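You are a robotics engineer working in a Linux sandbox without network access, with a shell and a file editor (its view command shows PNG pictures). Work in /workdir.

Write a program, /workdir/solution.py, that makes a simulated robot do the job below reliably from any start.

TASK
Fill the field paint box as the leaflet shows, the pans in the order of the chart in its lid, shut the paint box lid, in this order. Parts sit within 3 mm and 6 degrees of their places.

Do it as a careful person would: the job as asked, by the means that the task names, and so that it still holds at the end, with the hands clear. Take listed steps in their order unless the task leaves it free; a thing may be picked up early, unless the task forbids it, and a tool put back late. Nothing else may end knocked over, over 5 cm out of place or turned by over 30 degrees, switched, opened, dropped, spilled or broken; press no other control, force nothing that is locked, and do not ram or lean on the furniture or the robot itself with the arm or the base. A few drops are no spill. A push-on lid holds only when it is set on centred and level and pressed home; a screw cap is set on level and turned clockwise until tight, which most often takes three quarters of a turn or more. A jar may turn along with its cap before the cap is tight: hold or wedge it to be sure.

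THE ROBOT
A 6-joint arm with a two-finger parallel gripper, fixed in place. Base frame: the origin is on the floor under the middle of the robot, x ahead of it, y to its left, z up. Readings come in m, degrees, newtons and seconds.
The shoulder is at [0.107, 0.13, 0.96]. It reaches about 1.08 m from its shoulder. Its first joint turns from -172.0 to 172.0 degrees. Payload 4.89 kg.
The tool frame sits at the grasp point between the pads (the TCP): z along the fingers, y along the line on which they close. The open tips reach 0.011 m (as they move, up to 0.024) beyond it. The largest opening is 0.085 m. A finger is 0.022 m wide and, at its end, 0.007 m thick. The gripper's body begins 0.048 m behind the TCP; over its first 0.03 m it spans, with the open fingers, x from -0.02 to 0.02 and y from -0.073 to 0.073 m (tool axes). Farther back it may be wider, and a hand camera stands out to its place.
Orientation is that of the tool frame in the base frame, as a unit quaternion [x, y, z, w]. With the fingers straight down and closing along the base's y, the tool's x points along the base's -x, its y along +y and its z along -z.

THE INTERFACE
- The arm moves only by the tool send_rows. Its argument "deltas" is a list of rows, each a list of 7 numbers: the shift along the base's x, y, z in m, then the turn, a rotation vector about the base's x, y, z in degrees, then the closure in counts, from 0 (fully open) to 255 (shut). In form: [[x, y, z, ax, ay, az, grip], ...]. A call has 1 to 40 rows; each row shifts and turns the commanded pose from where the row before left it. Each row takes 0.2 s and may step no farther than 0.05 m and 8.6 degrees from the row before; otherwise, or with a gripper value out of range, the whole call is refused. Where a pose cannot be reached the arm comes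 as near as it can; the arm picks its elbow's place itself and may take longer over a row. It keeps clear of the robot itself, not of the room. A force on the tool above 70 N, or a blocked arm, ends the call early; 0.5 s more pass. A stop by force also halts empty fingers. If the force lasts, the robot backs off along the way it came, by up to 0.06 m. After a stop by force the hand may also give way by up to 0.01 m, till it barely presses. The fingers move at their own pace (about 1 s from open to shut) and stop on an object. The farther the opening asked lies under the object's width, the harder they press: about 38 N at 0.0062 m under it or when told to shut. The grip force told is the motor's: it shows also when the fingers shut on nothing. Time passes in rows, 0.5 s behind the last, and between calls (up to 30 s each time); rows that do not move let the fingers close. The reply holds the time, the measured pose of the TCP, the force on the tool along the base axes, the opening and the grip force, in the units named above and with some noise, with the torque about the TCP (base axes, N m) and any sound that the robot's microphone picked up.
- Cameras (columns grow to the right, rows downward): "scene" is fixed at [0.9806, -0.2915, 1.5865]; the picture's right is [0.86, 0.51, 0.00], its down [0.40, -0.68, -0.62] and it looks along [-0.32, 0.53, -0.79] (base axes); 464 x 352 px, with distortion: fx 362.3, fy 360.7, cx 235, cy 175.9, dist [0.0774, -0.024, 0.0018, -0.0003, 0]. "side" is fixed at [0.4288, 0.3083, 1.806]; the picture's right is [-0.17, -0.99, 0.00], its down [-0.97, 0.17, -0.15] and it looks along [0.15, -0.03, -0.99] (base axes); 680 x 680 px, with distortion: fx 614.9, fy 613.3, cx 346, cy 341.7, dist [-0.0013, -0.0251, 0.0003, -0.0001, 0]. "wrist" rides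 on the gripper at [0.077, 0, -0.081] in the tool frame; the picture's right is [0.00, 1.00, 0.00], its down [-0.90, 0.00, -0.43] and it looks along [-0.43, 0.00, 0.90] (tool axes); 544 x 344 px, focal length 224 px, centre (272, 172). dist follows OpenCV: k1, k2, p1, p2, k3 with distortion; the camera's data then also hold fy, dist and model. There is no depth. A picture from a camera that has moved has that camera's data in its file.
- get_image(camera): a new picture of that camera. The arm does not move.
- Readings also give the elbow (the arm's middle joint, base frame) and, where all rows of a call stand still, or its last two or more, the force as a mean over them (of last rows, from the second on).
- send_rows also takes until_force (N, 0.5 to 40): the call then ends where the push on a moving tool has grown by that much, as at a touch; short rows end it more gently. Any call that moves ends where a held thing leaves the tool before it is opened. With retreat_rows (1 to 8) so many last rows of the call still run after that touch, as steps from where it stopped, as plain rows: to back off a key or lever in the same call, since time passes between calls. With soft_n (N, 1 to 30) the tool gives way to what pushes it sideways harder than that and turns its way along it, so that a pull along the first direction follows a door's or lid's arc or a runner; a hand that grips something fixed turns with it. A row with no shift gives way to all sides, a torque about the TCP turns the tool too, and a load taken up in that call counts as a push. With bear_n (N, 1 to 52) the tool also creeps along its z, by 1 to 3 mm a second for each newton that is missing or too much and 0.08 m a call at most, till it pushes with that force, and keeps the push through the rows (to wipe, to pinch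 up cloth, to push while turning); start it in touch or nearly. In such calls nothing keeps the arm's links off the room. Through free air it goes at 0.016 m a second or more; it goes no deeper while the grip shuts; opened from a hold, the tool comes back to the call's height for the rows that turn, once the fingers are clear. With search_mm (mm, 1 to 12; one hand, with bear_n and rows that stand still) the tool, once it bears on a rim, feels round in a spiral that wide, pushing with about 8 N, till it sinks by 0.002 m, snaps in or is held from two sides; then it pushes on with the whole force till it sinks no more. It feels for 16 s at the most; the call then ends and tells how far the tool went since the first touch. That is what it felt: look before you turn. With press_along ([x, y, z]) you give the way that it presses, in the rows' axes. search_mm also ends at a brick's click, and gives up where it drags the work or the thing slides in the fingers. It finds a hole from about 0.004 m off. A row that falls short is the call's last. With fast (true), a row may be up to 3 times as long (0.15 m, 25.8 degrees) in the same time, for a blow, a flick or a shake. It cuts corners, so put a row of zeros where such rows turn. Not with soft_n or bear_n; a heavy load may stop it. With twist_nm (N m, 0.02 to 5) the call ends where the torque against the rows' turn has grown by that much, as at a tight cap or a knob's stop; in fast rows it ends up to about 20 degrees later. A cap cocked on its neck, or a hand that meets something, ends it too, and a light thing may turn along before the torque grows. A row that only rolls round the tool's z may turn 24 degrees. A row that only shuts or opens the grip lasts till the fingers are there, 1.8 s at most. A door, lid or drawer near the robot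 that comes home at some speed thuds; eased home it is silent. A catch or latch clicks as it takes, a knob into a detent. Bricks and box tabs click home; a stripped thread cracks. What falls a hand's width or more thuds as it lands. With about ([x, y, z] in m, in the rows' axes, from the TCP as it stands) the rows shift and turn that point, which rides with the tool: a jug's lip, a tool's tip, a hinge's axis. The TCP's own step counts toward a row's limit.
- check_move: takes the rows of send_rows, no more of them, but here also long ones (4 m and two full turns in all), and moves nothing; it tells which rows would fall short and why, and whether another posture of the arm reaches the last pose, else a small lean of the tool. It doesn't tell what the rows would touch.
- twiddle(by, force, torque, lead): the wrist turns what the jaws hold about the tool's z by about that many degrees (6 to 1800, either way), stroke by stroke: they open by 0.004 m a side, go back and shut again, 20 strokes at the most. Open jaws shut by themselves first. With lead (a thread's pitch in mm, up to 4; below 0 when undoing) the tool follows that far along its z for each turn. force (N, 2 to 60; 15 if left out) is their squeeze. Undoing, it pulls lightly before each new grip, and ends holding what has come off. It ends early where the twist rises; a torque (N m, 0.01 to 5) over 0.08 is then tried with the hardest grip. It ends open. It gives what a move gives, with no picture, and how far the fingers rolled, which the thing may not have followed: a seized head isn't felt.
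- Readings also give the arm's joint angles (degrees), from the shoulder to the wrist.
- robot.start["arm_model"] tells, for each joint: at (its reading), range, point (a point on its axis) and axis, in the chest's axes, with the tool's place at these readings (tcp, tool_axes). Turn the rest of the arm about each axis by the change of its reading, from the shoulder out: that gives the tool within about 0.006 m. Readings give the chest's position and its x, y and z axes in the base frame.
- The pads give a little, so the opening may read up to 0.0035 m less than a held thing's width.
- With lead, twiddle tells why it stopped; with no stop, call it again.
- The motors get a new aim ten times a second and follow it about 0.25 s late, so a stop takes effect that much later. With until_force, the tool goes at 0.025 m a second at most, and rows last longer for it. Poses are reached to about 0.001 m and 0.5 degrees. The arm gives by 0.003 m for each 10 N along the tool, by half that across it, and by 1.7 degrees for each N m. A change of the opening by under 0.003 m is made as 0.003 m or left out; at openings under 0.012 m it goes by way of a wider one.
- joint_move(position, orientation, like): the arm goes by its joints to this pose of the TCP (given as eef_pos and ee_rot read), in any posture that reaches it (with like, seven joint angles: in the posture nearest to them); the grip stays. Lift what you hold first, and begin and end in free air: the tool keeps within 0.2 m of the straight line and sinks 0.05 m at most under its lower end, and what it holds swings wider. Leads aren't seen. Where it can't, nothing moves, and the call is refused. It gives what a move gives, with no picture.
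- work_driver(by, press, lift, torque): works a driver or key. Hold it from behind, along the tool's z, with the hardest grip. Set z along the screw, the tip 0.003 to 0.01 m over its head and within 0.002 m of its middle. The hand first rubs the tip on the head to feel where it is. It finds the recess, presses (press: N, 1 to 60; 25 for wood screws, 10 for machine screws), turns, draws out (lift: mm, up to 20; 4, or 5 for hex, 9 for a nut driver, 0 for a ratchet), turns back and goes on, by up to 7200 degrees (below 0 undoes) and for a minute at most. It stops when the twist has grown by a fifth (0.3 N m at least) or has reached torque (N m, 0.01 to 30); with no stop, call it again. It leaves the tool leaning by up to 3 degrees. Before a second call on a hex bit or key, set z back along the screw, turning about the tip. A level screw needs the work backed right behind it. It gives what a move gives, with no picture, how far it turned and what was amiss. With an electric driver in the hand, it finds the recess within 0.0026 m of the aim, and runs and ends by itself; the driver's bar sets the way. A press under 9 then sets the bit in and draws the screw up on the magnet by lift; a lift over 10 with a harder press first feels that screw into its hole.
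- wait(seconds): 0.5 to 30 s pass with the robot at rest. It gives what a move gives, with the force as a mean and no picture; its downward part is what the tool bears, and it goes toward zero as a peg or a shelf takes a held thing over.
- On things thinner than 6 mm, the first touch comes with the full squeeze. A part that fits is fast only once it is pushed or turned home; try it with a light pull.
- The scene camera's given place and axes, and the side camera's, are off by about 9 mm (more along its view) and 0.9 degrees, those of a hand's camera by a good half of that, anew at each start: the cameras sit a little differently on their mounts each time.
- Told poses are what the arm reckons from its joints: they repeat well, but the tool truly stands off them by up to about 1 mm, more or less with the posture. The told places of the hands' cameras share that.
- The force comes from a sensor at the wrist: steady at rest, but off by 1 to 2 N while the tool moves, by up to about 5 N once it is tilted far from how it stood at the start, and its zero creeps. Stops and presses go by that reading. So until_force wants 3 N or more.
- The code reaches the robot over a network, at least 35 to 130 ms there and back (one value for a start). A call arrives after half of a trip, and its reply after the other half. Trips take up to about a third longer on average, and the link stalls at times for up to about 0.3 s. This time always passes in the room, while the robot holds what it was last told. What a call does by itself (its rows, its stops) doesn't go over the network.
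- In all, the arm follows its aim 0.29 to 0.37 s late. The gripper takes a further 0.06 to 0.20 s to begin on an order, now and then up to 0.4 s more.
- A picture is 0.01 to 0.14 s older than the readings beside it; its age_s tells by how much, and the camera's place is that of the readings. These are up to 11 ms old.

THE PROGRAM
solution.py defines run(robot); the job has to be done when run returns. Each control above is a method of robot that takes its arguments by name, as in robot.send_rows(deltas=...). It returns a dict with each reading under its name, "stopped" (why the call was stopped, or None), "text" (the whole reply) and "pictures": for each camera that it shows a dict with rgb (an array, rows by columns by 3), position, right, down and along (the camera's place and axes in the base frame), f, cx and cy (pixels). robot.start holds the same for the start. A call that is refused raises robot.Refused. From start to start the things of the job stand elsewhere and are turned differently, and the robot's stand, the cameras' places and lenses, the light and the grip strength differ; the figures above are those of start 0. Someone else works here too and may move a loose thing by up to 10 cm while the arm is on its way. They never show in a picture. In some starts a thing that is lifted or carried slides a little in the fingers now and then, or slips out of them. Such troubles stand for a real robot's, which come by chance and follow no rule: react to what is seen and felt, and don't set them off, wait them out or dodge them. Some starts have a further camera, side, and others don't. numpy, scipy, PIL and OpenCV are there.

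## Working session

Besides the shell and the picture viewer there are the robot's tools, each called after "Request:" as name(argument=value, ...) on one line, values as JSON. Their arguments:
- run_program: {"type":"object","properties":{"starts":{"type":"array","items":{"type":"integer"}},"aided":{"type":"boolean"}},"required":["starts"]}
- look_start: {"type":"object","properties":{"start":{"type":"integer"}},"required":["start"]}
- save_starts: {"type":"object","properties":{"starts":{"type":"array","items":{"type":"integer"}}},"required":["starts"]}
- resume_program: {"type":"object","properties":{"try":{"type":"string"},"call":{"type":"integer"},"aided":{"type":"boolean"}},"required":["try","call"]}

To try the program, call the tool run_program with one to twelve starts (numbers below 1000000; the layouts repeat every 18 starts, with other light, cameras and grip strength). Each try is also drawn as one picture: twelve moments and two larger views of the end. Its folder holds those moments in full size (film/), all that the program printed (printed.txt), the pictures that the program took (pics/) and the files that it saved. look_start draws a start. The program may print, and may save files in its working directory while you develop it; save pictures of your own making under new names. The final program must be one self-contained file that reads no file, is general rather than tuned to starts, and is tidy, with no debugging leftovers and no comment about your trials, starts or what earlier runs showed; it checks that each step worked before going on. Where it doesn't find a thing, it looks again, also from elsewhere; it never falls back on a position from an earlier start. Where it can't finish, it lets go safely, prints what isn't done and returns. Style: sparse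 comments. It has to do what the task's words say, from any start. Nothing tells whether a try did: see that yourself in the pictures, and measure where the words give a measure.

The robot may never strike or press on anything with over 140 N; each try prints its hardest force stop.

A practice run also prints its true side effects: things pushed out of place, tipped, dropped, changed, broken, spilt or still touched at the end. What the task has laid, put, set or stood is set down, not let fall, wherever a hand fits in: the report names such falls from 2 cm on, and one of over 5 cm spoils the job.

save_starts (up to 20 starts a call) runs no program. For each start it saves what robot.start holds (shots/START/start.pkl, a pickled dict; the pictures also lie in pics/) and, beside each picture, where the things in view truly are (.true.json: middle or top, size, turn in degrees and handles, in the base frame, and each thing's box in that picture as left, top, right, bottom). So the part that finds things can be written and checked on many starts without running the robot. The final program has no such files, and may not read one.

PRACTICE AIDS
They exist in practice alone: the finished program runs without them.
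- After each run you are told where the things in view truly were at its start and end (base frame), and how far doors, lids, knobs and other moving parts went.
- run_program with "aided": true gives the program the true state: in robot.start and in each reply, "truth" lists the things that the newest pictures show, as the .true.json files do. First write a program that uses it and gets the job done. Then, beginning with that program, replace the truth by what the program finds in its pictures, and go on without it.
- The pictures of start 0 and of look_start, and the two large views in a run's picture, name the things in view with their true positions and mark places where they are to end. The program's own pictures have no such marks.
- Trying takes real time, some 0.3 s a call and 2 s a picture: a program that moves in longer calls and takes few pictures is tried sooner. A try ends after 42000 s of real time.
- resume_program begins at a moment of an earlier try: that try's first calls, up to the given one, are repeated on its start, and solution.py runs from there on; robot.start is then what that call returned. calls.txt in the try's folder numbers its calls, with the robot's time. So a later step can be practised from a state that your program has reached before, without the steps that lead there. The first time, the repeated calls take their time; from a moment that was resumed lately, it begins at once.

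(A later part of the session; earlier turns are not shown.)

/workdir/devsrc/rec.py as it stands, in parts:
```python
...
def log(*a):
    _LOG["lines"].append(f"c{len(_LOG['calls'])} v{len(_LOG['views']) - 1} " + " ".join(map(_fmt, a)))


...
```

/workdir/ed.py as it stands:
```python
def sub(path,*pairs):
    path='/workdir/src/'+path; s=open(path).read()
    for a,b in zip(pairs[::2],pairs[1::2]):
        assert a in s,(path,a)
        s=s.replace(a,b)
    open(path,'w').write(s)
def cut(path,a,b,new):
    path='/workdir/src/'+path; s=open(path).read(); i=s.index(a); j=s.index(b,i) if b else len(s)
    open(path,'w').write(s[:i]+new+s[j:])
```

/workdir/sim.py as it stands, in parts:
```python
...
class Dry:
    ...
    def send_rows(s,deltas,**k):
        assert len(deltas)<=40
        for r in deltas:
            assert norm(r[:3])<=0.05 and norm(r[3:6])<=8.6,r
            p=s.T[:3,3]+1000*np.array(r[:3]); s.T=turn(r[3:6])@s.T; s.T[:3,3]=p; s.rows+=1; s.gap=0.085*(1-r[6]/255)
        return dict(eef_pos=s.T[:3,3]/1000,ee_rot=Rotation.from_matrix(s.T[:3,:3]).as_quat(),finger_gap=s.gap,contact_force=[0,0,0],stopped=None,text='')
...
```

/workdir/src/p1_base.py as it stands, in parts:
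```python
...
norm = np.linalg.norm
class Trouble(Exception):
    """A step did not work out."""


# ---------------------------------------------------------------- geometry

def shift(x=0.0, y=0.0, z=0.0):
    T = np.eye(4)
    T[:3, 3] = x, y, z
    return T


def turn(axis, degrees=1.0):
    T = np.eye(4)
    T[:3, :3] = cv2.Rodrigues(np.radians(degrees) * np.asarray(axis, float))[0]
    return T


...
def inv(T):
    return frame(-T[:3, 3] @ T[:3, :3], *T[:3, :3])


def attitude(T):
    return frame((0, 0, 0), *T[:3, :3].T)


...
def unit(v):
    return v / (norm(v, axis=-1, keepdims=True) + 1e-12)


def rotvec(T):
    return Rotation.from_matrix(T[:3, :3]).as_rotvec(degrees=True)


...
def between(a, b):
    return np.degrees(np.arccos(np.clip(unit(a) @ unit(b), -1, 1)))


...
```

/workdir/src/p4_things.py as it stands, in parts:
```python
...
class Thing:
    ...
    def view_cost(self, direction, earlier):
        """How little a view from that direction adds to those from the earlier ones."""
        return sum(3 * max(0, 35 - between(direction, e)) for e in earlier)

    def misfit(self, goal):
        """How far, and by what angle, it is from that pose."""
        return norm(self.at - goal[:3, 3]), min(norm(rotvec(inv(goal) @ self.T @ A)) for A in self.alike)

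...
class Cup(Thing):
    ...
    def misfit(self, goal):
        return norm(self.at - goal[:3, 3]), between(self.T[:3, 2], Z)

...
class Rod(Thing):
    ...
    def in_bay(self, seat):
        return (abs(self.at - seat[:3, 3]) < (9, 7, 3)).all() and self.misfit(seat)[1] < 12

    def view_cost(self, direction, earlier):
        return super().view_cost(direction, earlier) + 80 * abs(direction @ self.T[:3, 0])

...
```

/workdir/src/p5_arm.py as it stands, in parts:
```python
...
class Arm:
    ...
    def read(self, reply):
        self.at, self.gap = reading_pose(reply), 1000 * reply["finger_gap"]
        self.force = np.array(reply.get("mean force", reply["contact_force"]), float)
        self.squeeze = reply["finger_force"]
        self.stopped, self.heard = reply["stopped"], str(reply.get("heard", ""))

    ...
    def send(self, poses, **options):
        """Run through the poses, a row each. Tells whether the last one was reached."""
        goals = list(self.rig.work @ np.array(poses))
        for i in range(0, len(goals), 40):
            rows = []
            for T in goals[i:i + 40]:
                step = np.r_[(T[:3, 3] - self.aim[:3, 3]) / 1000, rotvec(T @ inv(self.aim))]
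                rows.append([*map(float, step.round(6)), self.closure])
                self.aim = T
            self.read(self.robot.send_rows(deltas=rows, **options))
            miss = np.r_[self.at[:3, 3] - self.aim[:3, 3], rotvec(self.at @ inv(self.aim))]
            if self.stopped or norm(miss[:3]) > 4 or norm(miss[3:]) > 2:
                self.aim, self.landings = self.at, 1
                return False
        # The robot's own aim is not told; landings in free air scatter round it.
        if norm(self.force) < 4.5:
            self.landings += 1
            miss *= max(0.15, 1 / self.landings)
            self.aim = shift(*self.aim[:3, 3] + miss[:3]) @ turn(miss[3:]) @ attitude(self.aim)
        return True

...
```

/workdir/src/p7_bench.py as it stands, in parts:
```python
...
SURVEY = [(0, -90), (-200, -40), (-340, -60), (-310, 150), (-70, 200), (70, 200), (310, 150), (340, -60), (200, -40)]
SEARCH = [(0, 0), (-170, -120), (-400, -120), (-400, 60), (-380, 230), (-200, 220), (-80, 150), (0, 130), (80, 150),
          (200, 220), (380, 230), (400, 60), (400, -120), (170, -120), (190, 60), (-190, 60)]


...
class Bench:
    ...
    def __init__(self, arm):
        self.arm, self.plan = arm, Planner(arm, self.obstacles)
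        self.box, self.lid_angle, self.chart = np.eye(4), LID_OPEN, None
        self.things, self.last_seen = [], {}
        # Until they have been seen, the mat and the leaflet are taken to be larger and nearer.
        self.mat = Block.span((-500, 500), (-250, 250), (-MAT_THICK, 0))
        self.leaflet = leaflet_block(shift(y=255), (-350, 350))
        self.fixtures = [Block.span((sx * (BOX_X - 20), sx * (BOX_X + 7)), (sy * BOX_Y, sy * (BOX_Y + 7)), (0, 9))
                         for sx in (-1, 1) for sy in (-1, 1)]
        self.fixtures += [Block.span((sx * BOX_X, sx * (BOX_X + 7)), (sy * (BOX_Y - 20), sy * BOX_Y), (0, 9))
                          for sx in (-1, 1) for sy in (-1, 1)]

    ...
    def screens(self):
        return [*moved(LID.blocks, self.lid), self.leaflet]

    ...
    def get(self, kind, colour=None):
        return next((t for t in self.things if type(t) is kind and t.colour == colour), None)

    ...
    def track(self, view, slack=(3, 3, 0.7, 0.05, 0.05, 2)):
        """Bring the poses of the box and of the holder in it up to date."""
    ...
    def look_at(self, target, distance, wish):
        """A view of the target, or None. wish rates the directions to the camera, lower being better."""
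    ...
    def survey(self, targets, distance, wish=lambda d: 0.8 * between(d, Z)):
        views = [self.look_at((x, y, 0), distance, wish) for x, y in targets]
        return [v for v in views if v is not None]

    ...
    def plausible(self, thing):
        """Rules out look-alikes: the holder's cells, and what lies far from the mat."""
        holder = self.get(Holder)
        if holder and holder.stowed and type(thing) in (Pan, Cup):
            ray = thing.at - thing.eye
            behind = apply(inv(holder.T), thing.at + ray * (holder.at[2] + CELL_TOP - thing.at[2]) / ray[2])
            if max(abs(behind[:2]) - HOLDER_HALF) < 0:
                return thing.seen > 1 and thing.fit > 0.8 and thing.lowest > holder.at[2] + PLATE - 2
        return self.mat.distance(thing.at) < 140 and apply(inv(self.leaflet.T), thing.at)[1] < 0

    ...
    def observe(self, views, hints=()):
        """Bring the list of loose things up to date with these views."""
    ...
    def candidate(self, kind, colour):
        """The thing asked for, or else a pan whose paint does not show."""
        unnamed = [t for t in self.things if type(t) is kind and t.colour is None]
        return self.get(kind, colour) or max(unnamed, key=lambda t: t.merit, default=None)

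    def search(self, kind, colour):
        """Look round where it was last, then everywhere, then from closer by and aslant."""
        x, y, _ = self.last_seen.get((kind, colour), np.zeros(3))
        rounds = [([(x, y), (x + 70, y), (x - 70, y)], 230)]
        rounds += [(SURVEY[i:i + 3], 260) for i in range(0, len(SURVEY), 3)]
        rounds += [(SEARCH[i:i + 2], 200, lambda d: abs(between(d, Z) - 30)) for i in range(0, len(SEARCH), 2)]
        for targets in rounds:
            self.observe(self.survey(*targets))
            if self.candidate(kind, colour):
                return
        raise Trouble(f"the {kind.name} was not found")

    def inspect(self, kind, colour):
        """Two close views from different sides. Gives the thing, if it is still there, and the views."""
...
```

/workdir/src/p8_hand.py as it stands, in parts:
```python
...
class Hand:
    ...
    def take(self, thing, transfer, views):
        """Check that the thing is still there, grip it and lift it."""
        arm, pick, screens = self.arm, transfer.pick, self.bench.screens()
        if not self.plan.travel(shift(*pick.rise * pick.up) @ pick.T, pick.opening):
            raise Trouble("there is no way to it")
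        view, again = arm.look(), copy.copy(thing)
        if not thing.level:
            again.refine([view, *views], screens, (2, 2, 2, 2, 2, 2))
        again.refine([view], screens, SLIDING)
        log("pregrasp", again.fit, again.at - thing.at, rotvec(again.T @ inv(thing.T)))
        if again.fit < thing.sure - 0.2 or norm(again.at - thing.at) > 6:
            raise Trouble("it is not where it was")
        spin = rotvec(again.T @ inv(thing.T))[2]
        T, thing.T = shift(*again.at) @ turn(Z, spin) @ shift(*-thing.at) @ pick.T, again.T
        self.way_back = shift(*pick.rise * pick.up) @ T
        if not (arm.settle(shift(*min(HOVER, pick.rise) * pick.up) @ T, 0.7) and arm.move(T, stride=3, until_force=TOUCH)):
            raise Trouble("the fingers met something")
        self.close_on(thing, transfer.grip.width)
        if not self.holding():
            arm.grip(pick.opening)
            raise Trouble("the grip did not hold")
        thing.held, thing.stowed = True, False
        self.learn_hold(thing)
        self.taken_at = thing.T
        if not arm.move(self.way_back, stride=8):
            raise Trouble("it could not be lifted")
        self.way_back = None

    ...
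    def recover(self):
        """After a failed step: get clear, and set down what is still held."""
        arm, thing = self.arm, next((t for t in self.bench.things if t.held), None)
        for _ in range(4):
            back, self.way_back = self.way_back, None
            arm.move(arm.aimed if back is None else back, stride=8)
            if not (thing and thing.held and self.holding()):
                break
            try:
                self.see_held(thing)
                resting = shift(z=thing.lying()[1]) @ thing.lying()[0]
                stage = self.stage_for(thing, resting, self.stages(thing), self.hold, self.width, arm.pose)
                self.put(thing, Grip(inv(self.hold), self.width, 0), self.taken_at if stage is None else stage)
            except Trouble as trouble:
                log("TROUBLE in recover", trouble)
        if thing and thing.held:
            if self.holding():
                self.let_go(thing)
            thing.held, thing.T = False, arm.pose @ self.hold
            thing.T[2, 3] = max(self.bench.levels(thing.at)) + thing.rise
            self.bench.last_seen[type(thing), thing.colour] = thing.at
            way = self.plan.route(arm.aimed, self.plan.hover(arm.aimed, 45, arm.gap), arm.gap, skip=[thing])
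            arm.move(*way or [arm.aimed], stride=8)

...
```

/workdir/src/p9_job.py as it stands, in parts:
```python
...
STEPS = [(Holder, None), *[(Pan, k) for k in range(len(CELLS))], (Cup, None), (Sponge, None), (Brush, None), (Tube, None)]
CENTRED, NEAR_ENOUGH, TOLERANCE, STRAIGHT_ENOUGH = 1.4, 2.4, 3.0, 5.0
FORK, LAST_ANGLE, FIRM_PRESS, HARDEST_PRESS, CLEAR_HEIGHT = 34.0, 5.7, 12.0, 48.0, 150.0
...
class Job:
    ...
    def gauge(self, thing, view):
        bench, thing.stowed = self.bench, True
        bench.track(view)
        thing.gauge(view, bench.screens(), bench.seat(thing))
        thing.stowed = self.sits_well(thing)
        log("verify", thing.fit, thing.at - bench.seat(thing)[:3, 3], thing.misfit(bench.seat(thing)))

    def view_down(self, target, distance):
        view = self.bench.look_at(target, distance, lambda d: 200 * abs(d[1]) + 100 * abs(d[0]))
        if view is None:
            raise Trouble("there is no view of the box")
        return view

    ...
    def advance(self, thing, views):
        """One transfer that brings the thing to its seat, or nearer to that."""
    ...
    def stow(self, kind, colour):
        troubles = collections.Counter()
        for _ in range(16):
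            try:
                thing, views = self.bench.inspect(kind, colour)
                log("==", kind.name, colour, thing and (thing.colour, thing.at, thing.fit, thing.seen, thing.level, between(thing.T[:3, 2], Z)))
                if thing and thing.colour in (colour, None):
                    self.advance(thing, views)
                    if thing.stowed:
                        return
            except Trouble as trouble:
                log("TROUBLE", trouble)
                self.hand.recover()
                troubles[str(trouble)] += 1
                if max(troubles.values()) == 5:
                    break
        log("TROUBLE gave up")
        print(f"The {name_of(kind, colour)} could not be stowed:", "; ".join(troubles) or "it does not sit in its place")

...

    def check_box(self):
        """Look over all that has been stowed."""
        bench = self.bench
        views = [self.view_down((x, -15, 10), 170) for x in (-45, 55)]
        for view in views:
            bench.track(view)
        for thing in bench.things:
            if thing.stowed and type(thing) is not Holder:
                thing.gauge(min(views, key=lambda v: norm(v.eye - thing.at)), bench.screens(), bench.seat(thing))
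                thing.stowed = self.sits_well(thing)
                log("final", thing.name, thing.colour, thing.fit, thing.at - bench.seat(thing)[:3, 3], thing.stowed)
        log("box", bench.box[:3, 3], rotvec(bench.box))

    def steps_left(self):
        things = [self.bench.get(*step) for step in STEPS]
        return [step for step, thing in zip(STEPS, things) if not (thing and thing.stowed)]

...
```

```bash
cd /workdir && cat > /tmp/e1.py <<'EOF'
import sys; sys.path.insert(0,'/workdir')
from ed import *
cut('p5_arm.py','''                step = np.r_[(T[:3, 3] - self.aim[:3, 3]) / 1000''','''            self.read(self.robot.send_rows(deltas=rows''','''                # The robot rounds each row, so the remainder is carried over to the next.
                step, spin = (T[:3, 3] - self.aim[:3, 3]).round(1), rotvec(T @ inv(self.aim)).round(2)
                rows.append([*map(float, np.r_[step / 1000, spin]), self.closure])
                self.aim = shift(*self.aim[:3, 3] + step) @ turn(spin) @ attitude(self.aim)
''')
sub('p7_bench.py',
'''SEARCH = [(0, 0), (-170, -120), (-400, -120), (-400, 60), (-380, 230), (-200, 220), (-80, 150), (0, 130), (80, 150),
          (200, 220), (380, 230), (400, 60), (400, -120), (170, -120), (190, 60), (-190, 60)]
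''','''BEHIND_LID = [(-80, 150), (0, 130), (80, 150)]
SEARCH = [(0, 0), (-170, -120), (-400, -120), (-400, 60), (-380, 230), (-200, 220), (-190, 60), (190, 60), (200, 220),
          (380, 230), (400, 60), (400, -120), (170, -120), (0, -150)]
''',
'''        self.things, self.last_seen = [], {}
''','''        self.things, self.last_seen, self.falls, self.puzzling_views = [], {}, [], []
''',
'''        """Rules out look-alikes: the holder's cells, and what lies far from the mat."""
        holder = self.get(Holder)
''','''        """Rules out look-alikes: the box's bays, the holder's cells, and what lies far from the mat."""
        holder = self.get(Holder)
        if type(thing) is Pan and thing.in_box and thing.upper_face:
            if all(norm((thing.at - fall)[:2]) > 80 for fall in self.falls):
                return False
''')
cut('p7_bench.py','''    def search(self, kind, colour):''',None,'''    def inspect(self, thing):
        """Two close views from different sides. Gives the thing, if it is still there, and the views."""
        distance = max(150, 2.4 * thing.half.max())
        views, self.puzzling_views = self.puzzling_views, []
        for _ in range(2):
            earlier = [unit(v.eye - thing.at) for v in views]
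            views += filter(None, [self.look_at(thing.at, distance, lambda d: thing.view_cost(d, earlier))])
        self.things.remove(thing)
        self.observe(views, [thing])
        near = [t for t in self.things if type(t) is type(thing) and not t.stowed and norm(t.at - thing.at) < 30]
        return min(near, key=lambda t: norm(t.at - thing.at), default=None), views

    def locate(self, kind, colour):
        """The candidate and close views of it. If it is missing, it is looked for ever more widely."""
        def aslant(direction):
            return abs(between(direction, Z) - 30)

        rounds = [([], 0)]
        if (kind, colour) in self.last_seen:
            x, y, _ = self.last_seen[kind, colour]
            rounds += [([(x, y), (x + 70, y), (x - 70, y)], 230)]
        rounds += [(BEHIND_LID, 200, aslant)] + [(SURVEY[i:i + 3], 260) for i in range(0, len(SURVEY), 3)]
        rounds += [(SEARCH[i:i + 2], 200, aslant) for i in range(0, len(SEARCH), 2)]
        for sweep in rounds:
            self.observe(self.survey(*sweep))
            for _ in range(5):
                thing = self.candidate(kind, colour)
                if thing:
                    thing, views = self.inspect(thing)
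                    log("==", kind.name, colour, thing and (thing.colour, thing.at, thing.fit, thing.seen, thing.level, between(thing.T[:3, 2], Z)))
                if thing and thing.colour in (colour, None):
                    return thing, views
        raise NotFound("it was not found")
''')
sub('p1_base.py','''    """A step did not work out."""
''','''    """A step did not work out."""


class NotFound(Trouble):
    """A thing does not show anywhere."""
''')
sub('p8_hand.py','''            raise Trouble("it is not where it was")''','''            self.bench.puzzling_views = [view]
            raise Trouble("it is not where it was")''',
'''            self.bench.last_seen[type(thing), thing.colour] = thing.at
''','''            self.bench.last_seen[type(thing), thing.colour] = thing.at
            self.bench.falls.append(thing.at)
''')
sub('p4_things.py','(9, 7, 3)).all()','(9, 7, 8)).all()')
cut('p9_job.py','''                thing, views = self.bench.inspect(kind, colour)''','''            except Trouble as trouble:''','''                thing, views = self.bench.locate(kind, colour)
                self.advance(thing, views)
                if thing.stowed:
                    return
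''')
sub('p9_job.py','''                if max(troubles.values()) == 5:''','''                if troubles[str(trouble)] == (1 if isinstance(trouble, NotFound) else 5):''')
cut('p9_job.py','''    def check_box(self):''','''    def steps_left(self):''','''    def still_stowed(self, thing, view):
        seat, other = self.bench.seat(thing), copy.copy(thing)
        other.gauge(view, self.bench.screens(), seat)
        log("final", thing.name, thing.colour, other.fit, other.at - seat[:3, 3], other.fit > thing.sure - 0.2 and other.misfit(seat)[0] < ROUGHLY)
        return other.fit > thing.sure - 0.2 and other.misfit(seat)[0] < ROUGHLY

    def check_box(self):
        """Look over all that has been stowed."""
        bench = self.bench
        views = [self.view_down((x, -15, 10), 170) for x in (-45, 55)]
        for view in views:
            bench.track(view)
        for thing in bench.things:
            if thing.stowed and type(thing) is not Holder:
                thing.stowed = any(self.still_stowed(thing, v) for v in sorted(views, key=lambda v: norm(v.eye - thing.at)))
        log("box", bench.box[:3, 3], rotvec(bench.box))

''')
sub('p9_job.py','CENTRED, NEAR_ENOUGH, TOLERANCE, STRAIGHT_ENOUGH = 1.4, 2.4, 3.0, 5.0','CENTRED, NEAR_ENOUGH, TOLERANCE, ROUGHLY, STRAIGHT_ENOUGH = 1.4, 2.4, 3.0, 4.5, 5.0')
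EOF
python /tmp/e1.py && ./build.sh dev && sed -n 1,170p src/p3_vision.py
```

```text
2366 solution.py

# ---------------------------------------------------------------- pictures

GRID_STEP, GRID_HEIGHT = 1.25, 6.0
GRID = np.stack(np.meshgrid(np.arange(-530, 520, GRID_STEP), np.arange(-220, 420, GRID_STEP), 0), -1)[:, :, 0]


def sample(image, pixels):
    return cv2.remap(image, np.float32(pixels), None, cv2.INTER_LINEAR, borderMode=cv2.BORDER_REPLICATE)


class Rig:
    """What all views share: the work frame, the camera's pose on the tool and the light's colour."""

    def __init__(self, mount):
        self.work, self.mount, self.light = np.eye(4), mount, np.ones(3, np.float32)


def told_pose(picture):
    u, _, v = np.linalg.svd([picture["right"], picture["down"], picture["along"]])
    return frame(1000 * np.asarray(picture["position"]), *(u @ v))


class View:
    """A picture of the hand camera; tool is the TCP's pose in the base frame."""

    def __init__(self, picture, rig, tool, gap):
        self.rig, self.tool, self.gap, self.rgb = rig, tool, gap, picture["rgb"]
        self.linear = cv2.GaussianBlur(255 * (np.float32(self.rgb) / 255) ** 2.2, (0, 0), 0.6)
        self.focal = picture["f"]
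        self.centre = np.array([picture["cx"], picture["cy"]]) - 0.5
        self.update()

    def update(self):
        r, g, b = np.moveaxis(self.linear / self.rig.light, 2, 0)
        self.channels = {"white": np.minimum(np.minimum(r, g), b), "warm": r,
                         "yellow": 100 + 100 * (g - b) / (g + b + 1), "red": 100 + 100 * (r - g) / (r + g + 1)}
        self.blind = self.cover(finger_blocks(self.gap) + HAND_BODY[:1], inv(self.rig.mount), 0.8)

    def cover(self, blocks, to_camera=None, grow=0.0):
        """A mask of the pixels that these blocks take up."""
        to_camera = inv(self.pose) if to_camera is None else to_camera
        mask = np.zeros(self.rgb.shape[:2], np.uint8)
        for block in blocks:
            points = apply(to_camera, block.grown(grow).skin(max(block.half) / 2))
            points = points[points[:, 2] > 10]
            if len(points):
                cv2.fillConvexPoly(mask, cv2.convexHull(np.int32(self.pixels(points).round())), 1)
        return mask

    @property
    def pose(self):
        return inv(self.rig.work) @ self.tool @ self.rig.mount

    @property
    def eye(self):
        return self.pose[:3, 3]

    def pixels(self, points):
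        """Where points, given in the camera's frame, lie in the picture."""
        return points[..., :2] / np.maximum(points[..., 2:], 1.0) * self.focal + self.centre

    def project(self, points):
        return self.pixels(apply(inv(self.pose), points))

    def rays(self, pixels):
        p = (np.asarray(pixels, float).reshape(-1, 2) - self.centre) / self.focal
        return np.column_stack([p, np.ones(len(p))]) @ self.pose[:3, :3].T

    def on_level(self, pixels, z):
        rays = self.rays(pixels)
        return self.eye + rays * (z - self.eye[2]) / rays[:, 2:]

    def shows(self, pixels, fingers=True, margin=3):
        height, width = self.blind.shape
        u, v = np.moveaxis(pixels, -1, 0)
        inside = (u > margin) & (v > margin) & (u < width - 1 - margin) & (v < height - 1 - margin)
        if fingers:
            inside &= self.blind[np.int32(v * inside + 0.5), np.int32(u * inside + 0.5)] == 0
        return inside

    def sees(self, points, blocks=()):
        points = np.asarray(points, float).reshape(-1, 3)
        seen = self.shows(self.project(points))
        for block in blocks:
            seen &= ~block.hides(points, self.eye)
        return seen

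    def colours(self, points):
        """The colours at these points, as under white light."""
        return sample(self.linear, self.project(np.reshape(points, (-1, 1, 3))))[:, 0] / self.rig.light

    def from_above(self, z, screens):
        """The channels, redrawn on the grid at that height; nan where it is not seen."""
        points = apply(inv(self.pose), GRID + z * Z)
        at = self.pixels(points)
        hidden = sample(self.blind | self.cover(screens, grow=2), at) > 0
        seen = self.shows(at, False) & ~hidden & (points[..., 2] > 30) & (points[..., 2] < 520)
        return {name: np.where(seen, sample(c, at), np.nan) for name, c in self.channels.items()}


class Sighting:
    """A shape's edges as matched in one view, for a pose in the camera's frame."""

    def __init__(self, view, shape, T, reach, blocks=(), fingers=True):
        points, eye = shape.points, inv(T)[:3, 3]
        at = view.pixels(apply(T, points))
        keep = view.shows(at, fingers, reach + 2)
        keep &= (unit(eye - points) * shape.normal).sum(1) > 0.12
        for block in [*shape.blocks, *blocks]:
            keep[keep] = ~block.hides(points[keep], eye)
        self.view, self.play, self.points, at = view, shape.play, points[keep], at[keep]
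        along = unit(view.pixels(apply(T, self.points + 0.1 * shape.along[keep])) - at)
        out = view.pixels(apply(T, self.points + 0.1 * shape.out[keep])) - at
        self.normal = unit(out - along * (out * along).sum(1, keepdims=True))

        steps = np.arange(-reach - 1, reach + 1.01, 0.5)
        line = at[:, None] + steps[:, None] * self.normal[:, None]
        profile = line[..., 0]
        if len(at):
            profile = sum(sample(view.channels[shape.channel], line + k * along[:, None]) for k in (-1, 0, 1)) / 3
        slope = profile[:, :-2] - profile[:, 2:]
        slope = np.where(shape.signed[keep, None], slope, abs(slope))
        left, middle, right = slope[:, :-2], slope[:, 1:-1], slope[:, 2:]
        steps = steps[2:-2]
        merit = np.where((middle >= left) & (middle > right), np.sqrt(np.maximum(middle, 0)), 0)
        best = np.arange(len(at)), (merit * np.exp(-0.5 * (steps / reach) ** 2)).argmax(1)
        bend = np.maximum(2 * middle[best] - left[best] - right[best], 1e-6)
        offset = steps[best[1]] + np.clip(0.25 * (right[best] - left[best]) / bend, -0.5, 0.5)
        contrast = merit[best] ** 2 / (profile.mean(1) + 4)
        self.weight = np.clip((contrast - 0.015) / 0.06, 0, 1)
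        if shape.swells:
            offset -= np.clip(offset @ self.weight / (self.weight.sum() + 1), 0, 1.2)
        self.target = at + offset[:, None] * self.normal

    def errors(self, T):
        return ((self.view.pixels(apply(T, self.points)) - self.target) * self.normal).sum(1)

    def agrees(self, T):
        return self.weight * (abs(self.errors(T)) < self.play)


def align(place, items, slack, reaches=(5, 3, 2)):
    """Find the values x for which shapes, posed by place(x), lie on their edges.

    items holds the other arguments of a Sighting for each of these poses; slack
    is how far each value may be from 0. Also gives how well each item agrees.
    """
    slack = np.asarray(slack, float)
    x = np.zeros(len(slack))
    for reach in reaches:
        sightings = [Sighting(item[0], item[1], T, reach, *item[2:]) for item, T in zip(items, place(x))]

        def errors(values):
            return np.concatenate([s.errors(T) for s, T in zip(sightings, place(values))])

        weight, r = np.concatenate([s.weight for s in sightings]), errors(x)
        J = np.column_stack([(errors(x + 1e-3 * d) - r) / 1e-3 for d in np.eye(len(x))])
        step = np.zeros(len(x))
        for scale in np.geomspace(reach / 2, max(0.3, reach / 8), 6):
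            w = weight / (1 + ((r + J @ step) / scale) ** 2) / scale
            step = -np.linalg.solve((J.T * w) @ J + np.diag(slack ** -2), (J.T * w) @ r + x / slack ** 2)
        x += step
    return x, [s.agrees(T) for s, T in zip(sightings, place(x))]


def share(agreements, least=12):
    """The part of the visible edge points that was found in place."""
    return sum(a.sum() for a in agreements) / max(least, sum(len(a) for a in agreements))
```

Request:
run_program(starts=[19,24,21,29], aided=true)

```text
start 19: the program ran to its end; ended at 1380 s after 618 calls; force stops 0; side effects: none; picture: runs/021_start19/film.png
truly, at the start (base frame, m): pan holder middle [0.648, 0.549, 0.768], turned -45.0 degrees; paint pan middle [0.473, 0.554, 0.746], turned 85.0 degrees; paint pan middle [0.785, 0.089, 0.757], turned -147.0 degrees; paint pan middle [0.863, 0.213, 0.757], turned -160.0 degrees; paint pan middle [0.886, 0.434, 0.754], turned -27.0 degrees; paint pan middle [0.91, -0.074, 0.746], turned -116.0 degrees; paint pan middle [0.385, 0.503, 0.746], turned 23.0 degrees; paint pan middle [1.026, 0.281, 0.757], turned 60.0 degrees; paint pan middle [0.605, 0.455, 0.757], turned 5.0 degrees; paint pan middle [0.942, 0.417, 0.746], turned -75.0 degrees; paint pan middle [0.655, 0.226, 0.757], turned 1.0 degrees; paint pan middle [0.511, 0.593, 0.75], turned 144.0 degrees; paint pan middle [0.897, 0.01, 0.757], turned 53.0 degrees; travel brush middle [1.002, 0.238, 0.762], turned -45.0 degrees; gouache tube middle [0.905, 0.179, 0.757], turned -121.0 degrees; small sponge middle [0.94, 0.119, 0.759], turned 38.0 degrees
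truly, at the end (base frame, m): pan holder middle [0.722, 0.324, 0.764], turned -45.0 degrees; paint pan middle [0.697, 0.39, 0.764], turned 135.0 degrees; paint pan middle [0.716, 0.372, 0.764], turned -46.0 degrees; paint pan middle [0.734, 0.353, 0.764], turned -46.0 degrees; paint pan middle [0.753, 0.335, 0.764], turned 135.0 degrees; paint pan middle [0.771, 0.316, 0.764], turned -45.0 degrees; paint pan middle [0.789, 0.299, 0.764], turned -45.0 degrees; paint pan middle [0.655, 0.348, 0.764], turned 135.0 degrees; paint pan middle [0.674, 0.33, 0.764], turned 135.0 degrees; paint pan middle [0.691, 0.312, 0.764], turned -45.0 degrees; paint pan middle [0.71, 0.294, 0.764], turned -45.0 degrees; paint pan middle [0.729, 0.275, 0.764], turned 135.0 degrees; paint pan middle [0.747, 0.256, 0.764], turned -45.0 degrees; travel brush middle [0.655, 0.285, 0.761], turned -45.0 degrees; gouache tube middle [0.732, 0.212, 0.761], turned -46.0 degrees; small sponge middle [0.777, 0.227, 0.763], turned -45.0 degrees
The box is filled and shut.
cpu 203 calls 618 views 155

start 24: the program ran to its end; ended at 1209 s after 572 calls; force stops 0; side effects: none; picture: runs/021_start24/film.png
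truly, at the start (base frame, m): pan holder middle [0.578, 0.549, 0.768], turned -45.0 degrees; paint pan middle [0.455, 0.658, 0.746], turned -60.0 degrees; paint pan middle [0.754, 0.069, 0.757], turned -45.0 degrees; paint pan middle [0.771, 0.412, 0.757], turned 49.0 degrees; paint pan middle [0.623, 0.183, 0.757], turned 4.0 degrees; paint pan middle [1.001, 0.081, 0.746], turned 156.0 degrees; paint pan middle [0.499, 0.421, 0.757], turned -134.0 degrees; paint pan middle [0.705, 0.021, 0.75], turned -160.0 degrees; paint pan middle [0.316, 0.5, 0.746], turned -109.0 degrees; paint pan middle [0.823, 0.366, 0.757], turned 100.0 degrees; paint pan middle [0.691, 0.51, 0.757], turned -57.0 degrees; paint pan middle [0.425, 0.457, 0.757], turned -128.0 degrees; paint pan middle [0.913, 0.144, 0.757], turned -118.0 degrees; travel brush middle [0.931, 0.238, 0.762], turned -45.0 degrees; gouache tube middle [0.835, 0.214, 0.757], turned -45.0 degrees; small sponge middle [0.889, -0.002, 0.748], turned 111.0 degrees
truly, at the end (base frame, m): pan holder middle [0.652, 0.324, 0.764], turned -45.0 degrees; paint pan middle [0.626, 0.39, 0.764], turned -45.0 degrees; paint pan middle [0.644, 0.372, 0.764], turned -45.0 degrees; paint pan middle [0.664, 0.354, 0.764], turned 135.0 degrees; paint pan middle [0.682, 0.335, 0.764], turned -45.0 degrees; paint pan middle [0.7, 0.317, 0.764], turned 135.0 degrees; paint pan middle [0.72, 0.298, 0.764], turned 135.0 degrees; paint pan middle [0.584, 0.348, 0.764], turned -45.0 degrees; paint pan middle [0.603, 0.33, 0.764], turned -45.0 degrees; paint pan middle [0.621, 0.311, 0.764], turned 135.0 degrees; paint pan middle [0.64, 0.293, 0.764], turned -44.0 degrees; paint pan middle [0.659, 0.274, 0.764], turned 135.0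 degrees; paint pan middle [0.677, 0.256, 0.764], turned 135.0 degrees; travel brush middle [0.587, 0.287, 0.761], turned -45.0 degrees; gouache tube middle [0.662, 0.212, 0.761], turned -45.0 degrees; small sponge middle [0.706, 0.227, 0.763], turned 135.0 degrees
The box is filled and shut.
cpu 176 calls 572 views 154

start 21: the program ran to its end; ended at 1955 s after 855 calls; force stops 0; side effects: none; picture: runs/021_start21/film.png
truly, at the start (base frame, m): pan holder middle [0.578, 0.549, 0.768], turned -45.0 degrees; paint pan middle [0.467, 0.444, 0.757], turned -45.0 degrees; paint pan middle [0.876, 0.244, 0.757], turned 65.0 degrees; paint pan middle [0.709, 0.493, 0.757], turned -6.0 degrees; paint pan middle [0.518, 0.289, 0.757], turned -130.0 degrees; paint pan middle [0.785, 0.037, 0.757], turned 22.0 degrees; paint pan middle [0.419, 0.416, 0.757], turned 146.0 degrees; paint pan middle [0.773, 0.115, 0.757], turned 47.0 degrees; paint pan middle [0.288, 0.521, 0.746], turned -139.0 degrees; paint pan middle [0.762, 0.204, 0.757], turned -144.0 degrees; paint pan middle [0.503, 0.38, 0.757], turned 25.0 degrees; paint pan middle [0.46, 0.503, 0.757], turned -45.0 degrees; paint pan middle [0.92, 0.172, 0.757], turned 97.0 degrees; travel brush middle [0.931, 0.238, 0.762], turned -45.0 degrees; gouache tube middle [0.991, 0.266, 0.747], turned -34.0 degrees; small sponge middle [0.845, -0.028, 0.748], turned -43.0 degrees
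truly, at the end (base frame, m): pan holder middle [0.652, 0.325, 0.764], turned -45.0 degrees; paint pan middle [0.627, 0.392, 0.764], turned -45.0 degrees; paint pan middle [0.645, 0.373, 0.764], turned 135.0 degrees; paint pan middle [0.682, 0.336, 0.764], turned -45.0 degrees; paint pan middle [0.7, 0.318, 0.764], turned -45.0 degrees; paint pan middle [0.719, 0.299, 0.764], turned 135.0 degrees; paint pan middle [0.584, 0.35, 0.764], turned 135.0 degrees; paint pan middle [0.603, 0.332, 0.764], turned -45.0 degrees; paint pan middle [0.621, 0.312, 0.764], turned -45.0 degrees; paint pan middle [0.639, 0.294, 0.764], turned -45.0 degrees; paint pan middle [0.658, 0.276, 0.764], turned -45.0 degrees; paint pan middle [0.676, 0.257, 0.764], turned 135.0 degrees; travel brush middle [0.586, 0.289, 0.761], turned -46.0 degrees; gouache tube middle [0.662, 0.212, 0.761], turned -45.0 degrees; small sponge middle [0.706, 0.228, 0.763], turned -45.0 degrees; water cup middle [0.748, 0.27, 0.764], turned -77.0 degrees
The box is filled and shut.
cpu 271 calls 855 views 185

start 29: the program ran to its end; ended at 1243 s after 611 calls; force stops 0; side effects: none; picture: runs/021_start29/film.png
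truly, at the start (base frame, m): pan holder middle [0.747, 0.48, 0.768], turned -90.0 degrees; paint pan middle [0.718, 0.607, 0.75], turned -106.0 degrees; paint pan middle [0.499, -0.012, 0.757], turned -62.0 degrees; paint pan middle [0.742, 0.121, 0.757], turned 18.0 degrees; paint pan middle [0.514, 0.11, 0.757], turned -136.0 degrees; paint pan middle [0.559, -0.108, 0.752], turned -168.0 degrees; paint pan middle [0.617, 0.63, 0.746], turned -2.0 degrees; paint pan middle [0.618, 0.024, 0.757], turned 5.0 degrees; paint pan middle [0.512, 0.476, 0.757], turned -172.0 degrees; paint pan middle [0.798, 0.27, 0.757], turned 10.0 degrees; paint pan middle [0.515, 0.355, 0.757], turned 50.0 degrees; paint pan middle [0.609, 0.572, 0.757], turned 138.0 degrees; paint pan middle [0.847, -0.046, 0.75], turned 176.0 degrees; travel brush middle [0.777, 0.01, 0.762], turned -90.0 degrees; gouache tube middle [0.653, 0.015, 0.757], turned -90.0 degrees; small sponge middle [0.73, -0.073, 0.759], turned 88.0 degrees
truly, at the end (base frame, m): pan holder middle [0.64, 0.269, 0.764], turned -90.0 degrees; paint pan middle [0.671, 0.334, 0.764], turned -91.0 degrees; paint pan middle [0.67, 0.308, 0.764], turned 90.0 degrees; paint pan middle [0.67, 0.281, 0.764], turned 90.0 degrees; paint pan middle [0.67, 0.255, 0.764], turned -91.0 degrees; paint pan middle [0.67, 0.229, 0.764], turned -90.0 degrees; paint pan middle [0.67, 0.203, 0.764], turned -90.0 degrees; paint pan middle [0.61, 0.334, 0.764], turned 89.0 degrees; paint pan middle [0.611, 0.308, 0.764], turned -91.0 degrees; paint pan middle [0.611, 0.282, 0.764], turned 89.0 degrees; paint pan middle [0.61, 0.256, 0.764], turned 89.0 degrees; paint pan middle [0.61, 0.23, 0.764], turned 90.0 degrees; paint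 pan middle [0.609, 0.204, 0.764], turned -90.0 degrees; travel brush middle [0.568, 0.288, 0.761], turned -90.0 degrees; gouache tube middle [0.567, 0.183, 0.761], turned -90.0 degrees; small sponge middle [0.61, 0.162, 0.763], turned 90.0 degrees
The box is filled and shut.
cpu 153 calls 611 views 159
```

```bash
cd /workdir; timeout 200 python rep.py 021 2>&1 | cut -c1-220; timeout 200 python verdict.py 021 2>&1 | cut -c1-220
```

```text
--- 021_start19 The box is filled and shut. | cpu 203 calls 618 views 155
   looks 23 | [1.6 0.7 0.1] [1.1 -0.3 -0.0] [0.5 -3.7 0.0] [0.4 0.8 0.0] | lid ('0.49', '26.10', True) ['[-0.1 0.3 0.2] [-0.1 -0.1 -0.0]']
     v44 pan2 slid
     c155 v48 pan3: it is not where it was
     v87 pan7 slid
--- 021_start21 The box is filled and shut. | cpu 271 calls 855 views 185
   looks 44 | [0.3 -0.5 0.1] [1.0 -0.1 -0.0] [-1.0 0.2 -0.0] [0.4 0.7 0.2] | lid ('0.34', '13.85', True) ['[0.1 0.0 0.2] [-0.1 -0.1 -0.0]']
     v39 pan2 slid
--- 021_start24 The box is filled and shut. | cpu 176 calls 572 views 154
   looks 24 | [0.7 -0.1 -0.3] [1.4 0.1 -0.4] [0.5 -0.3 0.0] [0.2 0.2 -0.3] | lid ('0.01', '13.92', True) ['[-0.0 0.4 0.4] [-0.2 -0.1 -0.0]']
     v97 pan8 slid
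--- 021_start29 The box is filled and shut. | cpu 153 calls 611 views 159
   looks 25 | [2.5 0.7 -0.3] [0.9 -0.4 -0.1] [0.5 -0.3 0.0] [0.1 -0.3 0.2] | lid ('0.80', '24.30', True) ['[-0.3 0.2 0.1] [-0.1 -0.0 -0.1]']
     v39 pan0 slid
     v157 final paint pan 3 0.00 [-1.1 -0.6 0.7] False
19  holder [0.  0.1] z13.0 0 sponge [-0.3  0.5] z12.0 0 brush [ 0.2 -1.6] z10.0 0 tube [-0.2  1.2] z10.0 -2 | pans 12 max [ 1.1  1.  13.   1.   0. ]
21  holder [-1.4  0.1] z13.0 0 sponge [-0.3  0.5] z12.0 0 brush [-1.9  0.5] z10.0 -1 tube [-0.9  0.5] z10.0 -1 | pans 12 max [ 1.1  1.1 13.   0.   0. ]
24  holder [-0.7 -0.6] z13.0 0 sponge [-0.3  0.5] z12.0 0 brush [-0.5  0.5] z10.0 0 tube [-0.9  0.5] z10.0 0 | pans 12 max [ 0.4  1.  13.   1.   0. ]
29  holder [-1.1  0.6] z13.0 0 sponge [-0.5  0.7] z12.0 0 brush [0.6 0.1] z10.0 0 tube [-0.9  0.1] z10.0 0 | pans 12 max [ 1.1  1.  13.   1.   0. ]
```

View /workdir/runs/021_start21/film.png

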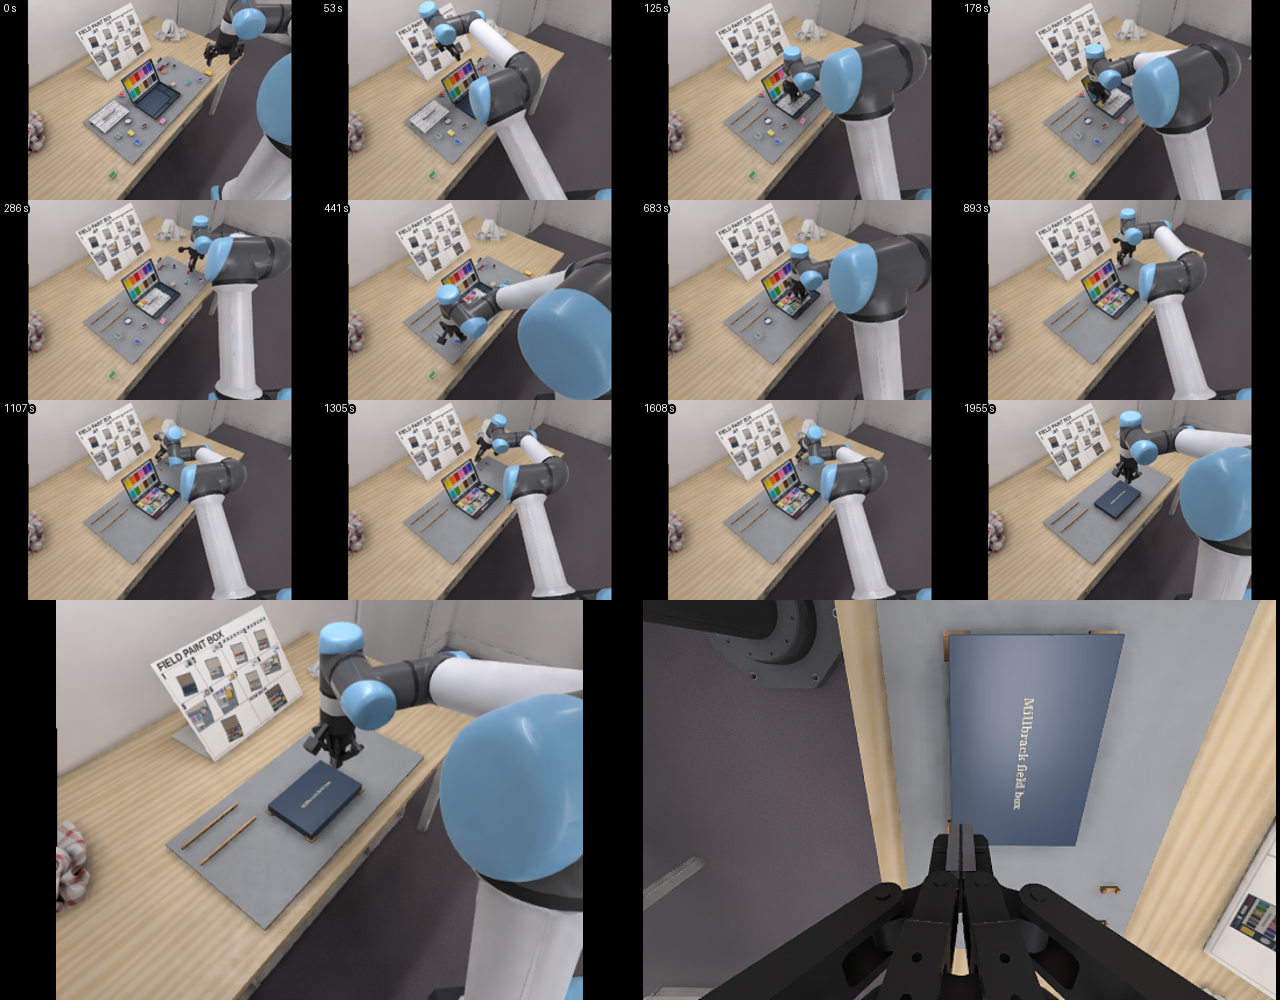

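```bash
cd /workdir && grep -E "==|plan|TROUBLE|stroke|verify" runs/021_start21/log.txt | cut -c1-170 | sed -n 40,140p
```

```text
c367 v98 verify 1.00 [1.0 0.4 -0.2] (1.13 1.97)
c372 v100 == paint pan 11 (11 [274.3 95.1 6.0] 1.00 2 True 0.00)
c372 v100 plan paint pan 11 0.00 30 46 False
c391 v104 verify 1.00 [1.3 -0.1 0.3] (1.29 1.60)
c396 v106 == water cup None (None [-200.0 26.3 9.0] 0.82 2 True 0.00)
c396 v106 plan water cup None 0.00 36 52 False
c413 v110 verify 0.88 [-0.0 -0.2 0.2] (0.24 1.34)
c418 v112 == sponge None (None [362.3 -99.0 -2.5] 0.99 2 True 0.00)
c418 v112 plan sponge None 0.00 44 60 False
c440 v116 verify 1.00 [0.5 0.1 -0.1] (0.48 0.51)
c445 v118 == brush None (None [234.9 150.2 10.9] 0.96 2 False 0.27)
c445 v118 plan brush None 0.27 11.00 27.00 False
c463 v122 verify 1.00 [-1.0 0.8 -0.0] (1.27 1.16)
c467 v124 == paint tube None (None [257.7 211.9 -3.1] 0.88 2 False 41.21)
c488 v126 == paint tube None None
c492 v128 == paint tube None (None [257.5 211.6 -2.8] 0.86 2 False 39.52)
c513 v130 == paint tube None None
c517 v132 == paint tube None (None [257.7 211.7 -3.1] 0.88 2 False 40.32)
c542 v134 == paint tube None None
c546 v136 == paint tube None (None [257.7 211.9 -3.1] 0.84 2 False 40.59)
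c574 v138 == paint tube None None
c578 v140 == paint tube None (None [257.8 211.7 -2.9] 0.87 2 False 44.48)
c604 v142 == paint tube None None
c608 v144 == paint tube None (None [257.6 211.4 -2.6] 0.87 2 False 44.38)
c628 v146 == paint tube None None
c632 v148 == paint tube None (None [257.5 211.7 -3.2] 0.86 2 False 41.34)
c656 v150 == paint tube None None
c660 v152 == paint tube None (None [257.7 211.7 -2.8] 0.85 2 False 40.65)
c686 v154 == paint tube None None
c690 v156 == paint tube None (None [257.7 211.6 -3.3] 0.87 2 False 38.37)
c711 v158 == paint tube None None
c715 v160 == paint tube None (None [257.8 211.3 -3.1] 0.84 2 False 39.39)
c735 v162 == paint tube None None
c739 v164 == paint tube None (None [257.9 211.3 -3.0] 0.85 2 False 41.54)
c761 v166 == paint tube None None
c765 v168 == paint tube None (None [257.8 211.3 -3.3] 0.87 2 False 36.56)
c786 v170 == paint tube None None
c790 v172 == paint tube None (None [257.7 211.4 -3.6] 0.87 2 False 34.15)
c790 v172 plan paint tube None 15.85 71.00 81.00 [260.0 50.0 6.0]
c811 v177 == paint tube None (None [260.4 49.6 6.0] 1.00 2 False 2.66)
c811 v177 plan paint tube None 2.66 14.00 30.00 False
c829 v181 verify 0.97 [0.4 0.0 0.1] (0.44 0.88)
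```

```bash
cd /workdir && grep -E "==|plan|TROUBLE|stroke|verify|final|lid|press" runs/021_start19/log.txt | cut -c1-170 | tail -48; cat verdict.py
```

```text
c430 v118 == paint pan 11 (11 [322.3 -85.8 6.0] 0.94 2 True 0.00)
c430 v118 plan paint pan 11 0.00 30 46 False
c452 v122 verify 1.00 [0.7 -0.0 0.1] (0.67 1.96)
c463 v127 == water cup None (None [-314.0 -112.8 9.0] 0.78 2 True 0.00)
c463 v127 plan water cup None 0.00 36 52 False
c484 v131 verify 0.87 [-0.1 -0.2 0.0] (0.19 1.17)
c489 v133 == sponge None (None [276.2 21.9 8.5] 0.98 2 True 0.00)
c489 v133 plan sponge None 0.00 44 60 False
c507 v137 verify 1.00 [0.5 -0.1 0.0] (0.55 0.72)
c512 v139 == brush None (None [235.3 149.8 10.8] 0.81 2 False 0.72)
c512 v139 plan brush None 20.05 11.00 27.00 False
c532 v143 verify 1.00 [-0.0 2.2 -0.0] (2.23 0.13)
c544 v143 stroke [-0.0 -4.5 -0.0] 0.20 [-0.1 -0.6 5.7] 0 0.10
c550 v144 verify 1.00 [0.5 2.3 -0.0] (2.34 0.52)
c561 v144 stroke [-0.0 -4.6 -0.0] 0.03 [0.3 0.6 3.0] 0 0.12
c567 v145 verify 1.00 [0.5 -0.8 0.0] (0.92 3.85)
c571 v147 == paint tube None (None [208.1 39.7 6.5] 1.00 2 False 3.10)
c571 v147 plan paint tube None 3.10 14.00 30.00 False
c589 v151 verify 1.00 [0.3 0.3 0.2] (0.46 1.64)
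c593 v153 final water cup None 0.56 [1.6 0.7 0.1] True
c593 v153 final sponge None 1.00 [1.1 -0.3 -0.0] True
c593 v153 final brush None 1.00 [0.5 -3.7 0.0] True
c593 v153 final paint tube None 0.97 [0.4 0.8 0.0] True
c593 v153 final paint pan 0 1.00 [-0.2 -0.2 0.9] True
c593 v153 final paint pan 1 0.98 [-0.1 0.4 0.8] True
c593 v153 final paint pan 2 1.00 [0.1 -0.4 0.9] True
c593 v153 final paint pan 3 1.00 [-0.3 0.0 0.5] True
c593 v153 final paint pan 4 1.00 [-0.3 -0.0 0.4] True
c593 v153 final paint pan 5 1.00 [-0.4 0.6 0.1] True
c593 v153 final paint pan 6 1.00 [-0.4 -0.4 0.8] True
c593 v153 final paint pan 7 0.97 [-0.0 -0.5 0.6] True
c593 v153 final paint pan 8 1.00 [-0.4 -0.6 1.0] True
c593 v153 final paint pan 9 1.00 [-0.8 0.4 0.9] True
c593 v153 final paint pan 10 0.92 [0.3 0.4 0.6] True
c593 v153 final paint pan 11 1.00 [-0.3 0.0 0.4] True
c602 v154 lid open 0.04
c606 v154 press 0 10.09 -0.09 
c607 v154 press 0 8.99 0.21 
c608 v154 press 0 7.39 0.10 
c609 v154 press 0 6.79 0.92 
c610 v154 press 0 5.89 2.91 
c611 v154 press 0 4.99 5.09 
c612 v154 press 0 3.19 5.73 
c613 v154 press 0 2.19 5.59 click
c614 v154 press 0 0.79 6.48 
c615 v154 press 0 0.69 9.12 
c616 v154 press 0 0.69 11.27 
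c617 v154 press 0 0.49 26.10 
"""true end offsets from aided runs: python verdict.py 017 [starts]"""
from dev import *
for d in sorted(glob.glob(f'runs/{sys.argv[1]}_start*'),key=lambda s:int(s.split('start')[1])):
    n=d.split('start')[1]
    if len(sys.argv)>2 and n not in sys.argv[2:]: continue
    L=pickle.load(open(d+'/log.pkl','rb'))
    T=[c[2]['truth'] for c in L['calls'] if c[0]=='get_image' and c[2].get('truth')]
    h=[t for t in L['start']['truth'] if t['name']=='pan holder'][0]
    W=flat(1000*h['centre'][0],1000*h['centre'][1],751,h['yaw'])@shift(235.4,-119.9,0)
    last={}
    for tr in T[-6:]:
        for t in tr:
            p=apply(inv(W),1000*np.array(t['centre']))
            key=t['name'] if t['name']!='paint pan' else ('pan',int(norm(CELLS+(-23.3,12.3)-p[:2],axis=1).argmin()))
            last[key]=(p,wrap(t['yaw']-h['yaw']),t.get('tilt'))
    s=''
    for name,k in NAMES.items():
        if k is not Pan and name in last:
            p,y,ti=last[name]; s+=f" {name.split()[1]} {(p-k.place[:3,3])[:2].round(1)} z{p[2]:.1f} {wrap(y,360 if issubclass(k,Rod) else 180) if k is not Cup else 0:.0f}"
    H=last['pan holder'][0]
    P=np.array([[*(last['pan',i][0]-H)[:2]-CELLS[i],last['pan',i][0][2],wrap(last['pan',i][1],180),last['pan',i][2]] for i in range(12) if ('pan',i) in last])
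    print(n,s,'| pans',len(P),'max',abs(P).max(0).round(1))
```

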